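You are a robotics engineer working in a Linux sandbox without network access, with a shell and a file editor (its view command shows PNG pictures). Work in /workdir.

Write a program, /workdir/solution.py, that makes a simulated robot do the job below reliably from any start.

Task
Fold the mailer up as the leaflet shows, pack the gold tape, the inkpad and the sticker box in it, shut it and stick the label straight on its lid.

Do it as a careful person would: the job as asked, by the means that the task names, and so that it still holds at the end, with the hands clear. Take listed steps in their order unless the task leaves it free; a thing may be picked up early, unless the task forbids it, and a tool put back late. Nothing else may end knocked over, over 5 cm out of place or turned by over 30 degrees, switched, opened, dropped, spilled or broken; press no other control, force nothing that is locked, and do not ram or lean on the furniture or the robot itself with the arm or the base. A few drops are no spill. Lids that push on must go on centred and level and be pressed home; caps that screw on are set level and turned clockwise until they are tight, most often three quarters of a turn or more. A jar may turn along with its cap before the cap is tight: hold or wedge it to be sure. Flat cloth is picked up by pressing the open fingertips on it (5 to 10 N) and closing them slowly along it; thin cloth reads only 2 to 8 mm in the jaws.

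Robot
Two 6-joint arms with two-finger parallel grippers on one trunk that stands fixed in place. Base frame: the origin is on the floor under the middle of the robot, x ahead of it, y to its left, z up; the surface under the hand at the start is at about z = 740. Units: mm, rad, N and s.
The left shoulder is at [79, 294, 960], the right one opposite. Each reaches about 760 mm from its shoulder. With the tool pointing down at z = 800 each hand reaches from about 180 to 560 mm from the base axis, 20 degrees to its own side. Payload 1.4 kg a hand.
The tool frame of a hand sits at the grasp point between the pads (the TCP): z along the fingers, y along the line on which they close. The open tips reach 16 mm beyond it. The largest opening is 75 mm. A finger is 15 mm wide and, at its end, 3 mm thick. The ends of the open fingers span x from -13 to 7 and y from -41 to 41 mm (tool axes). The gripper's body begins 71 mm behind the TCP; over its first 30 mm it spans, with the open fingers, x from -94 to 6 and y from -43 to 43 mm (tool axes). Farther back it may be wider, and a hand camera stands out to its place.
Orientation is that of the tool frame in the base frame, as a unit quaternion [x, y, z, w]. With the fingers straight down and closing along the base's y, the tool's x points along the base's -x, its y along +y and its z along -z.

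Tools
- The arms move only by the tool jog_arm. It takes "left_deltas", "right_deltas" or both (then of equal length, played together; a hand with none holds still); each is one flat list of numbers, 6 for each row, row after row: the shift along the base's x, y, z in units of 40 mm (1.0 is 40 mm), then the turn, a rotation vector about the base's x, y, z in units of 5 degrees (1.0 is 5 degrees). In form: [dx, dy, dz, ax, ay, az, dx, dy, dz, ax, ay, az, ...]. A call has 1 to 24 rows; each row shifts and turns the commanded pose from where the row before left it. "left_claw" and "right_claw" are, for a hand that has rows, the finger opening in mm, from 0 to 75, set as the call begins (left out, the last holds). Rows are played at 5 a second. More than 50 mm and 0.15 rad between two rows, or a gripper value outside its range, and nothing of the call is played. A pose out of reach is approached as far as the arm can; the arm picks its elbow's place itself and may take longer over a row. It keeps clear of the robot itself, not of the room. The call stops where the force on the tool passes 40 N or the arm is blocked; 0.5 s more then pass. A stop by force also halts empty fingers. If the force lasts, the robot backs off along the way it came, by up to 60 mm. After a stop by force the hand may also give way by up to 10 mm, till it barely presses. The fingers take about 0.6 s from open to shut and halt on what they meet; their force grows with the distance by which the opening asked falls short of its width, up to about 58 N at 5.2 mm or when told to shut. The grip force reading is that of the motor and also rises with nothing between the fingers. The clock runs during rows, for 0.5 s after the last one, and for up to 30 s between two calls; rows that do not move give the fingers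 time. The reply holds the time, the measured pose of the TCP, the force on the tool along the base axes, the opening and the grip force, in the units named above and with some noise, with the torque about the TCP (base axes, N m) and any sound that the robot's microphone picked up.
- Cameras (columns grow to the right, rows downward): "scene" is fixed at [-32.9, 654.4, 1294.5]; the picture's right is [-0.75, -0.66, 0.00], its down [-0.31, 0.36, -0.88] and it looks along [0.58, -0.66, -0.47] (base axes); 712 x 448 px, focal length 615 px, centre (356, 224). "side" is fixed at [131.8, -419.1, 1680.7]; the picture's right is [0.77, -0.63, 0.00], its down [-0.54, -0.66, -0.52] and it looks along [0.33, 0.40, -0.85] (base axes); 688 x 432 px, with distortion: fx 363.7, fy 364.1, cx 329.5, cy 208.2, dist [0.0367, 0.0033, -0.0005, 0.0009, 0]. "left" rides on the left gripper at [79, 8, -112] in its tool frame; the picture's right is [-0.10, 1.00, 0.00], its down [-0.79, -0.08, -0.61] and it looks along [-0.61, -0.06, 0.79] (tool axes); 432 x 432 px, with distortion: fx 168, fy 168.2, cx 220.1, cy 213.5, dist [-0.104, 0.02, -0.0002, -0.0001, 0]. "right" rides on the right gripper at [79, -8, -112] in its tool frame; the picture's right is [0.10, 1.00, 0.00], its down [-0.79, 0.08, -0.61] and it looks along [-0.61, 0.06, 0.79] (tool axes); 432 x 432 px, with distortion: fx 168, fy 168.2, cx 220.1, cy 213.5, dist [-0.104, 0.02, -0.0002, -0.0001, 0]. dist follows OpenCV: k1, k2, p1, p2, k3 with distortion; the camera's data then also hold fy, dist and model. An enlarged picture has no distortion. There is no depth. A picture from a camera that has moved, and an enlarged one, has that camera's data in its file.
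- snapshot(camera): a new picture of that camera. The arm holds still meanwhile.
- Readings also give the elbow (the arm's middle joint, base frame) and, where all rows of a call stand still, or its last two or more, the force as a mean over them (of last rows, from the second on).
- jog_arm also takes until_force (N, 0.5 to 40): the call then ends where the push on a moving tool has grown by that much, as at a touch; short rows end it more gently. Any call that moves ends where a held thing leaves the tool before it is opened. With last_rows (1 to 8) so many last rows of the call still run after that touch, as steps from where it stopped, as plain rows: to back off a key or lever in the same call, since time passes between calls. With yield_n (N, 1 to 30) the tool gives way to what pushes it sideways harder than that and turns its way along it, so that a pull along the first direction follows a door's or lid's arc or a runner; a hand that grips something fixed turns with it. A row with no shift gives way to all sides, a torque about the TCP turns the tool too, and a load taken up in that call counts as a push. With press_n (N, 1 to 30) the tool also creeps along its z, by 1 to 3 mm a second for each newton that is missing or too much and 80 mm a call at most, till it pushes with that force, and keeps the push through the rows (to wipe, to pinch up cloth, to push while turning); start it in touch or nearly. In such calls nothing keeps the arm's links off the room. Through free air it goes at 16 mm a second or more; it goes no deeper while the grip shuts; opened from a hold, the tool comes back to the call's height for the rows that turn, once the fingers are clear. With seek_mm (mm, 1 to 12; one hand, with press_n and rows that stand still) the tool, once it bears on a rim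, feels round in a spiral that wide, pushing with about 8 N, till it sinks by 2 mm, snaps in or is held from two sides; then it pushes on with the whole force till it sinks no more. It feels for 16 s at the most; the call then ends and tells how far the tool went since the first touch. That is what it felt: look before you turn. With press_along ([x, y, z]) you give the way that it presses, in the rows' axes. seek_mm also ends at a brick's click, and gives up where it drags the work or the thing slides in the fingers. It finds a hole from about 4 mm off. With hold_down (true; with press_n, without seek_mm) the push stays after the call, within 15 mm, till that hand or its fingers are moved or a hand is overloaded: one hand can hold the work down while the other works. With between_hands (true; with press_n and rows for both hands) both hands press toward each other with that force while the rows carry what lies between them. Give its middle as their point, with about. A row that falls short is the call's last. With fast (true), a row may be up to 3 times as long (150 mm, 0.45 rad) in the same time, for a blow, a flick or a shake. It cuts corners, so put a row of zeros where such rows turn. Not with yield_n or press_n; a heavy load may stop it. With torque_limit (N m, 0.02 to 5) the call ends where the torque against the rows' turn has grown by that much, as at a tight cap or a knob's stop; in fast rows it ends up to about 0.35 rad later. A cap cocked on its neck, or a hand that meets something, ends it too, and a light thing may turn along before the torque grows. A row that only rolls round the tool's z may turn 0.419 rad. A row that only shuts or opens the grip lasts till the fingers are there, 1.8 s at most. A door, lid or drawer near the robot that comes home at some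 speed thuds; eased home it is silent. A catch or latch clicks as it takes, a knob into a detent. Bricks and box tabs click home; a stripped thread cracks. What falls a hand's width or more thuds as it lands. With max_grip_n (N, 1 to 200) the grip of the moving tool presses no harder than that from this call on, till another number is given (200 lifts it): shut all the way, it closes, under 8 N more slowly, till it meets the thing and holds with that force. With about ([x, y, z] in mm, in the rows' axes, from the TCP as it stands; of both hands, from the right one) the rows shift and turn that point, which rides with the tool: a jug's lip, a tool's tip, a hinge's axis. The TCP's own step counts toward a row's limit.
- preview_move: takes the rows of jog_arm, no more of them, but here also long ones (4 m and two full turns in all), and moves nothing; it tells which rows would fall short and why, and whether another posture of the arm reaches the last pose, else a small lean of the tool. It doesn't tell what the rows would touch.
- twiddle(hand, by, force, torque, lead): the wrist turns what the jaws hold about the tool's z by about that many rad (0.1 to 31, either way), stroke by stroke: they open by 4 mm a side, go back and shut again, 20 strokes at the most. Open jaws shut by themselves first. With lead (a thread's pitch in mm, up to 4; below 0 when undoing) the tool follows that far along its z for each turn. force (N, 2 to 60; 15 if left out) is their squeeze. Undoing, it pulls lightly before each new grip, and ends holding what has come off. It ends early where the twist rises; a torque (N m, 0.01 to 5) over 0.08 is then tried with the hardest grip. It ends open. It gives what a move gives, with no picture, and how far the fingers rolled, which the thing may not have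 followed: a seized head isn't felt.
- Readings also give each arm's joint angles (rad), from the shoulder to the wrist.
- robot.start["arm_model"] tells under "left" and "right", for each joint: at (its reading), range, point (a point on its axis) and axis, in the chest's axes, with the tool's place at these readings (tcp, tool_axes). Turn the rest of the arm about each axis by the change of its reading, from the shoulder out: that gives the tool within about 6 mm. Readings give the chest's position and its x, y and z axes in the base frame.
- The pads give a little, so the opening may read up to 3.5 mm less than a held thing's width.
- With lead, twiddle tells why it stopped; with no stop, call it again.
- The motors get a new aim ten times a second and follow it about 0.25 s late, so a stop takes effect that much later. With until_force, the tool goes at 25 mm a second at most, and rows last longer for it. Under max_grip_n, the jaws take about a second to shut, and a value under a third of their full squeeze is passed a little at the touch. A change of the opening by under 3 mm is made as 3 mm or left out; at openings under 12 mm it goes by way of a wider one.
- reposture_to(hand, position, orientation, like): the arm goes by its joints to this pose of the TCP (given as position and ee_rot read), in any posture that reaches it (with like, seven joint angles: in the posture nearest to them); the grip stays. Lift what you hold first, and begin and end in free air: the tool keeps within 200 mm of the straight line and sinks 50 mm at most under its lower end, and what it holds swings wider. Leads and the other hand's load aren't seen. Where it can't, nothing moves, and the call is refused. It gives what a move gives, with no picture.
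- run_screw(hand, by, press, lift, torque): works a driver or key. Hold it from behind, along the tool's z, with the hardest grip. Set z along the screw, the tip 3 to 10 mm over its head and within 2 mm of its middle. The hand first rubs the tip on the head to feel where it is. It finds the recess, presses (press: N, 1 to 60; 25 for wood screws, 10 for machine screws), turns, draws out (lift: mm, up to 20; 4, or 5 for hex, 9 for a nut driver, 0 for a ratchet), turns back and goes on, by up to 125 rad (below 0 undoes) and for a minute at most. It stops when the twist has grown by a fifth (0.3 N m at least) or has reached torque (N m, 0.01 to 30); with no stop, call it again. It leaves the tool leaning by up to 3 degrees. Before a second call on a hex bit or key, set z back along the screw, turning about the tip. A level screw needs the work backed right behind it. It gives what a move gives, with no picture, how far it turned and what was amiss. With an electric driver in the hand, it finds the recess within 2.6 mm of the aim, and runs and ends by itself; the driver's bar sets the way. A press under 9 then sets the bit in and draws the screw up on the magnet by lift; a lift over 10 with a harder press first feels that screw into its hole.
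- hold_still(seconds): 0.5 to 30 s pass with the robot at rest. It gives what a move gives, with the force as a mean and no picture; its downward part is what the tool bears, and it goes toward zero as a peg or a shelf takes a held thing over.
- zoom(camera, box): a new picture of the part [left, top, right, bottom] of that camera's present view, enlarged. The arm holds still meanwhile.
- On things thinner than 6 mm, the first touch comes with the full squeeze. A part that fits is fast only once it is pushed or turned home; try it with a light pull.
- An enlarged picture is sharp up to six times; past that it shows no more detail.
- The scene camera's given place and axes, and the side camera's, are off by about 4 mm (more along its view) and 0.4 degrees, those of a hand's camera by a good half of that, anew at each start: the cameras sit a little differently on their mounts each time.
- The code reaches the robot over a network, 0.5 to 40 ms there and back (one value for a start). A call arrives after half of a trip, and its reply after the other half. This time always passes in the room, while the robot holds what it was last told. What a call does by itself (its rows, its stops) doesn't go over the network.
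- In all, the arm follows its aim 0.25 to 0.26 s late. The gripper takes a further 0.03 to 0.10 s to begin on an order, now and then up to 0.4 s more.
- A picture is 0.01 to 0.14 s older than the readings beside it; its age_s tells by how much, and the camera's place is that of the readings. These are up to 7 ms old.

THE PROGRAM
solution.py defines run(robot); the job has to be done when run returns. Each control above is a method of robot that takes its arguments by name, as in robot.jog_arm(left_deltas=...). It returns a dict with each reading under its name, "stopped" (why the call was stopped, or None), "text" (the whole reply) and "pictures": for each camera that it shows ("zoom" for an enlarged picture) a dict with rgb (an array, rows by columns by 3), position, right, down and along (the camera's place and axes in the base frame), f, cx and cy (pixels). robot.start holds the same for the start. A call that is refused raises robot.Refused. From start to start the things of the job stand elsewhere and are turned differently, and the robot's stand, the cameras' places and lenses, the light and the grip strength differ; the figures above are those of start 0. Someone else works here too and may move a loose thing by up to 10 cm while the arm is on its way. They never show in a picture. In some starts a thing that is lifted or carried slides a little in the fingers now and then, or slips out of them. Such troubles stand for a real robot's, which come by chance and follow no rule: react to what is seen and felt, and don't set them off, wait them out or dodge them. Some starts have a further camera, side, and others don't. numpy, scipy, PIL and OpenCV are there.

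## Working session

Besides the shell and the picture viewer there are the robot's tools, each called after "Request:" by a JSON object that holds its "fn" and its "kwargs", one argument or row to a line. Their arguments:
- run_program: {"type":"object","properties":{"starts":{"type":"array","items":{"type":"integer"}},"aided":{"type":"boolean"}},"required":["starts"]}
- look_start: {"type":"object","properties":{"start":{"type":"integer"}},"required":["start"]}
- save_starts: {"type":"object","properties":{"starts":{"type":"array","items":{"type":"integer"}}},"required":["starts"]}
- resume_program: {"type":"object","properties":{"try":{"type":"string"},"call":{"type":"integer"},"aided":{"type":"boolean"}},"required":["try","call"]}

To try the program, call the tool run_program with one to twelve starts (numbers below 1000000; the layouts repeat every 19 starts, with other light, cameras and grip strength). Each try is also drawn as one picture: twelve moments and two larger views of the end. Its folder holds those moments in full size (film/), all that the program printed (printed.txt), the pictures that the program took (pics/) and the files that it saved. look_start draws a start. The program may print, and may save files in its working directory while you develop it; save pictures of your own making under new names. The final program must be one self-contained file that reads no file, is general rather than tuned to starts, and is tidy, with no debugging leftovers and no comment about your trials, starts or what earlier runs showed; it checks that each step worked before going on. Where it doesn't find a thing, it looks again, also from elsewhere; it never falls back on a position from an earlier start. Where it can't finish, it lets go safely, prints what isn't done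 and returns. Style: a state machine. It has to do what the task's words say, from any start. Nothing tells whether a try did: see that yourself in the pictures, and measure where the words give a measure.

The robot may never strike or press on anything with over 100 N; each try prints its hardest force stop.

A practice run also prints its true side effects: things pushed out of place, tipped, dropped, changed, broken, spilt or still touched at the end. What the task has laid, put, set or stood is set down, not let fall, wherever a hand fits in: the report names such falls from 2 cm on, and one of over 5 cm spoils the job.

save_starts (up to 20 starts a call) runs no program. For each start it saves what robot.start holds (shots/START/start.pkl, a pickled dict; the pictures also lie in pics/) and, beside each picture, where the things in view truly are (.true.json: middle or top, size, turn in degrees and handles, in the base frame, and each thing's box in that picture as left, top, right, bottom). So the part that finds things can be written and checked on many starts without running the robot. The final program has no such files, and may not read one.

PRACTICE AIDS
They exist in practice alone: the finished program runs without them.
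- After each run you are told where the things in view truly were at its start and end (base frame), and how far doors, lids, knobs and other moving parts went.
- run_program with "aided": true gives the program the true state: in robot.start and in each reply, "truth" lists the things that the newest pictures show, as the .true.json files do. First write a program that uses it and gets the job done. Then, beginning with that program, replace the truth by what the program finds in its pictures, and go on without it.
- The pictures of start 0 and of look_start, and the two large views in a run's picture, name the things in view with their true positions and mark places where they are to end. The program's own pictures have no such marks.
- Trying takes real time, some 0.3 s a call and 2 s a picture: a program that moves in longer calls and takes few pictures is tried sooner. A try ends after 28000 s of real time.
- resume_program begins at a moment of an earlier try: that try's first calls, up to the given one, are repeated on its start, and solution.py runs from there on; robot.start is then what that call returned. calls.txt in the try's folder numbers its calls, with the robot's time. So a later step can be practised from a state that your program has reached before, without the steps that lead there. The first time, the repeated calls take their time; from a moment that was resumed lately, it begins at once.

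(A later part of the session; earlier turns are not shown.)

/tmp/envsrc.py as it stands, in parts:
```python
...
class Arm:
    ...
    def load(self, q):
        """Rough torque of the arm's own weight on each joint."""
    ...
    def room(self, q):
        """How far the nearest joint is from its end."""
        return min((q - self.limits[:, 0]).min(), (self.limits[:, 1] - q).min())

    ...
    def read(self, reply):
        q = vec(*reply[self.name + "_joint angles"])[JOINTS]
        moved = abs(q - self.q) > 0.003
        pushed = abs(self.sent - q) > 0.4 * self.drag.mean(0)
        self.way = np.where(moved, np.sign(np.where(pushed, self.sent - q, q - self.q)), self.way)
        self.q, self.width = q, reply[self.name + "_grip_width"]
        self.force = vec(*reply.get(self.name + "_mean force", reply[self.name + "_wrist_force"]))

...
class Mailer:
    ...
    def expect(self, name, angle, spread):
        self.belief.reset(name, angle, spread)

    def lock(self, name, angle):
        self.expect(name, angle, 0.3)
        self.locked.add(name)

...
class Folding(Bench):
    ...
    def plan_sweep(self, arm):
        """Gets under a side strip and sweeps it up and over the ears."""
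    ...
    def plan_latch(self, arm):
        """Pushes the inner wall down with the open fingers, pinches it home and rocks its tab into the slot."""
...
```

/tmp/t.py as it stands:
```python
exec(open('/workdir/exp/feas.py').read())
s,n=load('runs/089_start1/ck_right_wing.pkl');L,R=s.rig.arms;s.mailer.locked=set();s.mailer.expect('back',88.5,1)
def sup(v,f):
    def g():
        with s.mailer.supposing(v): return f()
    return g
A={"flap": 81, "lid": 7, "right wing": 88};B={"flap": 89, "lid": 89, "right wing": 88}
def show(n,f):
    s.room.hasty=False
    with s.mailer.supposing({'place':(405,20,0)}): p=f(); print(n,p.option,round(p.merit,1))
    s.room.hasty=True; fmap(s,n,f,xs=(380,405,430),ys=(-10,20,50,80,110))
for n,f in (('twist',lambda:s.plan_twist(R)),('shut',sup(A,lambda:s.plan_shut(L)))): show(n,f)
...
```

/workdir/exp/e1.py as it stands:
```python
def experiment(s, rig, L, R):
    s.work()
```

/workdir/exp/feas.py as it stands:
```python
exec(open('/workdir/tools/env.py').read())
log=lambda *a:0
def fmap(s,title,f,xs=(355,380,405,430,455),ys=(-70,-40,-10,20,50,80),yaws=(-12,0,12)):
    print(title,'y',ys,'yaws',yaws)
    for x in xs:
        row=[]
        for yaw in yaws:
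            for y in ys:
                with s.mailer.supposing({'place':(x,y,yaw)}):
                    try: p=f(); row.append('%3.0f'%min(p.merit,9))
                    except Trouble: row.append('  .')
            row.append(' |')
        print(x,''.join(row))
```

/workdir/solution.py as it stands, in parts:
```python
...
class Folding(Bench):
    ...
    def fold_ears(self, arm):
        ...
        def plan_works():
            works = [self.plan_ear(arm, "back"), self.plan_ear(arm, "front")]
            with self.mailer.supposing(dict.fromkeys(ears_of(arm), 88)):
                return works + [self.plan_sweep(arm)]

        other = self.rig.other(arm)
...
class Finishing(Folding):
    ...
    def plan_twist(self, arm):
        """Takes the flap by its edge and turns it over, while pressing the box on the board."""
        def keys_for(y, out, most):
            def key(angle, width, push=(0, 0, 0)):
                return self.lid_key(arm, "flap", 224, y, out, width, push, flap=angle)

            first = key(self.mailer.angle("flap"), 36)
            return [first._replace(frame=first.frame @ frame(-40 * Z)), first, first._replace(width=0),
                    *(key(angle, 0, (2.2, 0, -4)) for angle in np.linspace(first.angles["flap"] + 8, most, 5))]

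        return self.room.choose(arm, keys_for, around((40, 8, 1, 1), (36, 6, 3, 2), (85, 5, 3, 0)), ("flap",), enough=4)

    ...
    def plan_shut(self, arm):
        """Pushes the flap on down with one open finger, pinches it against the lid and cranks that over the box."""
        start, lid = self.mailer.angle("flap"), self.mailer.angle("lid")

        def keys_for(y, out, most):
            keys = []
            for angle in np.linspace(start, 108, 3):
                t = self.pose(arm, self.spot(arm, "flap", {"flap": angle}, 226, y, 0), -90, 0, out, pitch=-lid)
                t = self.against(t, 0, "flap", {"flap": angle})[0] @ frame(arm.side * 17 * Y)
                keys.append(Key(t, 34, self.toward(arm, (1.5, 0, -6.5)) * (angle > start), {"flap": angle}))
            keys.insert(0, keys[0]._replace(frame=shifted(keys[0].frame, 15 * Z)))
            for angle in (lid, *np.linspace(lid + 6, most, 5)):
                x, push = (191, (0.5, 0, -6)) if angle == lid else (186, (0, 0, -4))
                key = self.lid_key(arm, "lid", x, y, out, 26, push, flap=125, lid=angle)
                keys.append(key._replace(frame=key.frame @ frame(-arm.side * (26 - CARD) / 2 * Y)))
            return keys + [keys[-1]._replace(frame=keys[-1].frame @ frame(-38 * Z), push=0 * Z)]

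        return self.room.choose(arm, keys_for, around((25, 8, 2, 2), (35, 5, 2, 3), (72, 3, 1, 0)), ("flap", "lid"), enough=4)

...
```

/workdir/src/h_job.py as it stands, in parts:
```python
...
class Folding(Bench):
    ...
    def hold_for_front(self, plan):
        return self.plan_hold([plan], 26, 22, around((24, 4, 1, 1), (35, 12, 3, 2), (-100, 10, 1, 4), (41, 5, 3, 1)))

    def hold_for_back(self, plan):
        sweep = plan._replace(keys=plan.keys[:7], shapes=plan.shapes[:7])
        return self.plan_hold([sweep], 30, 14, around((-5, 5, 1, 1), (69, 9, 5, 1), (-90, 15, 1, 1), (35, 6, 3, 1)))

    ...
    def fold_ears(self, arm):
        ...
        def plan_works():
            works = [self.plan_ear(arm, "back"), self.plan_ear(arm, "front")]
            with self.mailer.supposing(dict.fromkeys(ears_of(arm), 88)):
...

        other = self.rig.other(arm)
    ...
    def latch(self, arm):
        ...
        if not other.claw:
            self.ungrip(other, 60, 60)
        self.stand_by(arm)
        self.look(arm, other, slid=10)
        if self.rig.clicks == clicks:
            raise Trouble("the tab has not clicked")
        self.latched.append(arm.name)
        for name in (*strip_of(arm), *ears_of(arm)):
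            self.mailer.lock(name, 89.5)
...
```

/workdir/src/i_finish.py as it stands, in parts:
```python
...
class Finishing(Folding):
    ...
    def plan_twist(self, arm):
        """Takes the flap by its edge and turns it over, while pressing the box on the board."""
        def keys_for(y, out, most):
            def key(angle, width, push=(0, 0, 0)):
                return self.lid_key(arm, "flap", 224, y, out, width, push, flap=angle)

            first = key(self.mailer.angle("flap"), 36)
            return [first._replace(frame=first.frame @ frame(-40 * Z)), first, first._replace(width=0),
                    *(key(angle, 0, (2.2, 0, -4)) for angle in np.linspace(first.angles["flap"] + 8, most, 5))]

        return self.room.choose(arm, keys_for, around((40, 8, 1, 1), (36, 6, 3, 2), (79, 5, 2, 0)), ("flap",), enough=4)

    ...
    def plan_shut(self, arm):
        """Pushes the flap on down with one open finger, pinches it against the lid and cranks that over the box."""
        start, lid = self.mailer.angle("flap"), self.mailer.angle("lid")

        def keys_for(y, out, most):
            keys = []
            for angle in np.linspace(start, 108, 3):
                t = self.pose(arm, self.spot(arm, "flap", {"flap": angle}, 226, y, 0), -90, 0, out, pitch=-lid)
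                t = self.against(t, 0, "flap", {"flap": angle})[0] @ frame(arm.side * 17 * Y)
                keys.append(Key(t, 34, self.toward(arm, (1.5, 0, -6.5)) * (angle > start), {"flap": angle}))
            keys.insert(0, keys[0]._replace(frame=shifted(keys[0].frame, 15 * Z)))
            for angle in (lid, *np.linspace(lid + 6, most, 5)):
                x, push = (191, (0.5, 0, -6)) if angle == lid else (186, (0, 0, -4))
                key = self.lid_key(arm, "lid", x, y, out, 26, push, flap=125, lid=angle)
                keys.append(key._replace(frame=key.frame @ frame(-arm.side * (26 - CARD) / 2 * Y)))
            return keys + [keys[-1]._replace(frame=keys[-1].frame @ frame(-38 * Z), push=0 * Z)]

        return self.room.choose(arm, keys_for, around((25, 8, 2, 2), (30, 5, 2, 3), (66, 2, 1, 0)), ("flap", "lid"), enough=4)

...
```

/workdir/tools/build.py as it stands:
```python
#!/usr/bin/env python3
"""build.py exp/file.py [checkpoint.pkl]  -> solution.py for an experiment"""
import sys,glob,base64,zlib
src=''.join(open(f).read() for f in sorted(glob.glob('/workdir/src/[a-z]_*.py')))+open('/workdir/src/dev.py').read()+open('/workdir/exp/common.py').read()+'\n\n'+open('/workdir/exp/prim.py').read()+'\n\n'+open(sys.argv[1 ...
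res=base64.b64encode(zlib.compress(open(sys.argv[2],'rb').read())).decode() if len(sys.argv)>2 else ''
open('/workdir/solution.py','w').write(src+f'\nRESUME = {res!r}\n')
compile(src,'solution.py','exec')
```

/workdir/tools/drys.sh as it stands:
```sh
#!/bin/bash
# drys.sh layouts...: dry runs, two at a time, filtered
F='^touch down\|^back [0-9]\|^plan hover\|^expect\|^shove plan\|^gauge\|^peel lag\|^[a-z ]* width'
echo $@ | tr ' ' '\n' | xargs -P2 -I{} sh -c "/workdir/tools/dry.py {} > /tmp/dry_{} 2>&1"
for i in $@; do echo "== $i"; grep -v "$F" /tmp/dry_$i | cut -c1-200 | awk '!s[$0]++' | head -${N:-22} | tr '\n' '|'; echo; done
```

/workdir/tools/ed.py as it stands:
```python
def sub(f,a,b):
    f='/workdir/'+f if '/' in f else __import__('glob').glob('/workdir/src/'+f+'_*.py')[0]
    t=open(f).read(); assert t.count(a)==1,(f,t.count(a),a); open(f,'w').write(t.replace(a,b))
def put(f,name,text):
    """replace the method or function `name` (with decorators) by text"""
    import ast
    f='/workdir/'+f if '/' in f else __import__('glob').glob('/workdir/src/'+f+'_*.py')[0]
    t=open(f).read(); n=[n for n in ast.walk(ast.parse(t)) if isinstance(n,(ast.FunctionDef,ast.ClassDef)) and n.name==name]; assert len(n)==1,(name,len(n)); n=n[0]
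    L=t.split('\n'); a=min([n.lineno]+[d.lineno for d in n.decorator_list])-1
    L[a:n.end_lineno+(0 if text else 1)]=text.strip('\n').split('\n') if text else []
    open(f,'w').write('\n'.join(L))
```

```bash
cd /workdir && cat > /tmp/p.py <<'E'
exec(open('/workdir/tools/ed.py').read())
sub('i','(35, 5, 2, 3), (72, 3, 1, 0))','(30, 5, 2, 3), (66, 2, 1, 0))')
sub('i','(36, 6, 3, 2), (85, 5, 3, 0))','(36, 6, 3, 2), (79, 5, 2, 0))')
sub('h','(60, 12, 4, 1)','(69, 9, 5, 1)'); sub('h','(27, 12, 3, 2), (-100','(35, 12, 3, 2), (-100')
sub('h','''            self.mailer.lock(name, 89.5)
''','''            self.mailer.lock(name, 89.5)
        for name in ("front", "back"):
            self.mailer.lock(name, 89)
''')
sub('h','''                return works + [self.plan_sweep(arm)]
''','''                return works + [self.plan_sweep(arm), self.plan_latch(arm)._replace(shapes=[])]
''')
E
python3 /tmp/p.py; sed -i "/^s,n=load('runs\/089_start1\/ck_front_wall/,\$d" /tmp/t.py; sed -i "s/(('wing',lambda:s.plan_wing(R)),/(/; s/,('stick'.*)))): show/): show/" /tmp/t.py; cat >> /tmp/t.py <<'E'
s,n=load('runs/089_start1/ck_right_wall.pkl');L,R=s.rig.arms;del s.room.blocks['feeder'],s.room.blocks['label']
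show('latch',lambda:s.plan_latch(R))
s,n=load('runs/089_start1/ck_left_wall.pkl');L,R=s.rig.arms;s.mailer.expect('back',86,1)
show('latch',lambda:s.plan_latch(L))
E
python3 /tmp/t.py | grep -v yaws;  tools/build.py exp/e1.py && N=40 tools/drys.sh 4 8 12 15 | sed 's/[a-z_]*good; [a-z ]* width 40//g; s/back 8[0-9] front [0-9]*//g; s/left_//g; s/right_//g'
```

```text
twist [40. 36. 74.] 12.8
380   9  7  6  9  9 |  5  9  4  5  9 |  5  9  9  5  8 |
405   9  9  9  9  9 |  9  9  7  8  9 |  9  9  9  6  9 |
430   4  5  9  9  9 |  9  4  6  9  9 |  6  5  3  .  . |
shut [25. 30. 66.] 8.6
380   8 -1  .  .  . |  7  4  2  .  . |  9  9  9  4 -2 |
405   4  5 -4  .  . |  9  9  4 -4  . |  9  9  9  9  1 |
430   9  9  3 -4  . |  9  9  9  2  . |  9  9  9  7  3 |
latch [-14.  24.] 4.1
380   4  4  4  4  4 |  4  4  4  4  4 |  4  4  4  4  4 |
405   4  4  4  4  4 |  4  4  4  4  4 |  4  4  4  4  4 |
430   4  4  4  4  4 |  4  4  4  4  4 |  4  4  4  4  4 |
latch [-14.  24.] 3.8
380   4  4  4  4  4 |  4  4  4  4  4 |  4  4  4  4  4 |
405   4  4  4  4  4 |  4  4  4  4  4 |  4  4  4  4  4 |
430   4  4  4  4  4 |  4  4  4  4  4 |  4  4  4  4  4 |
== 4
survey; arrange; placed [262,-26,1] edge 10|no plan plan_shove l [(-inf, ('reach', 0), [0.0, 0.0])] (-20.0, ('trunk', 3), [180.0, 8.0])|placed [270.2,1.1,-0.2] edge 19|placed [285.2,0.8,8.4] edge 28|no plan plan_shove r [(-inf, ('reach', 0), [87.0, 0.0])] (-7.0, ('trunk', 2), [87.0, 15.0])|placed [310,3.7,-5.9] edge 65|placed [319.9,2.2,-0.2] edge 69|raise_walls; place [380,20,0] 5.7|front_wall; back_wall; ears; place [405,20,0] 4.5|wall; |tab; ears; place [380,80,12] 2.9|wall; |tab; turn_box; place [405,20,40] 5.8| [-38,18,68]| [-10,18,62]| [-3,18,72]|wing; place [405,20,0] 6.0|wing; place [405,20,0] 6.0|flap; lid; peel_label; peel lag 0|stick_label;     near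 other right [-1. 18.] row 0 of 3|dry done 909 s; cpu 75|
== 8
survey; arrange; placed [315,128,0] edge 10|no plan plan_shove r [(-inf, ('reach', 0), [-3.0, 0.0])] (-inf, ('reach', 5), [-183.0, 28.0])|placed [320.7,113.7,-5.4] edge 21|raise_walls; place [405,170,0] 2.7|front_wall; back_wall; ears; place [355,50,-12] 2.9|wall; |tab; ears; place [305,200,12] -12.5|plan plan_sweep r [-26,26,20] room -2 label 0|plan plan_latch r [-8,20] room -2 card 6|wall; plan plan_sweep r [-26,26,20] room -2 label 0|tab; plan plan_latch r [-8,20] room -2 card 6|turn_box; place [405,20,40] 5.8| [-4,18,68]| [6,18,62]| [19,18,72]|wing; place [405,20,12] 5.7|plan grip_front r [66,25] room -3 other arm 4|wing; place [430,50,0] 5.3|flap; lid; peel_label; peel lag 0|stick_label; dry done 867 s; cpu 83|
== 12
survey; arrange; placed [298,86,10] edge 17|placed [318.6,44.6,-6.1] edge 51|raise_walls; place [380,80,-12] 4.4|front_wall; back_wall; ears; place [405,80,0] 3.6|wall; |tab; ears; place [355,200,12] -1.5|wall; |tab; turn_box; place [405,20,40] 4.9| [-39,18,72]| [-8,18,68]| [-14,18,62]|wing; place [405,20,0] 6.0|plan grip_front r [66,25] room -2 other arm 4|    near other left [22.  7.] row 0 of 2|wing; place [405,20,0] 4.8|flap; lid; peel_label; peel lag 0|stick_label;     near other right [ 6. 13.] row 0 of 3|dry done 863 s; cpu 103|
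== 15
survey; arrange; placed [318,72,0] edge 10|placed [323.7,57.7,-5.4] edge 21|raise_walls; place [355,20,-12] 3.7|front_wall; back_wall; ears; place [380,20,-12] 3.8|wall; |tab; ears; place [405,140,-12] -0.3|wall; |tab; turn_box; place [405,20,40] 5.2| [-18,18,68]| [-26,18,62]| [-28,18,72]|wing; place [405,20,0] 6.0|plan grip_front r [66,25] room -2 other arm 4|    near other left [21.  6.] row 0 of 2|wing; place [405,20,0] 6.0|flap; lid; peel_label; peel lag 0|stick_label;     near other right [-1. 17.] row 0 of 3|dry done 853 s; cpu 77|
```

```bash
cd /workdir && ls && ls runs | tail -5 && wc -l src/*.py && cat exp/e1.py
```

```text
exp
pics
runs
shots
solution.py
src
start0
tools
089_start3
089_start31
089_start5
090_start5
091_start16
   146 src/a_base.py
   338 src/b_arm.py
   106 src/c_card.py
   425 src/d_sight.py
    74 src/dev.py
   269 src/e_room.py
   252 src/f_skill.py
   181 src/g_bench.py
   416 src/h_job.py
   384 src/i_finish.py
    71 src/j_main.py
  2662 total
def experiment(s, rig, L, R):
    s.work()
```

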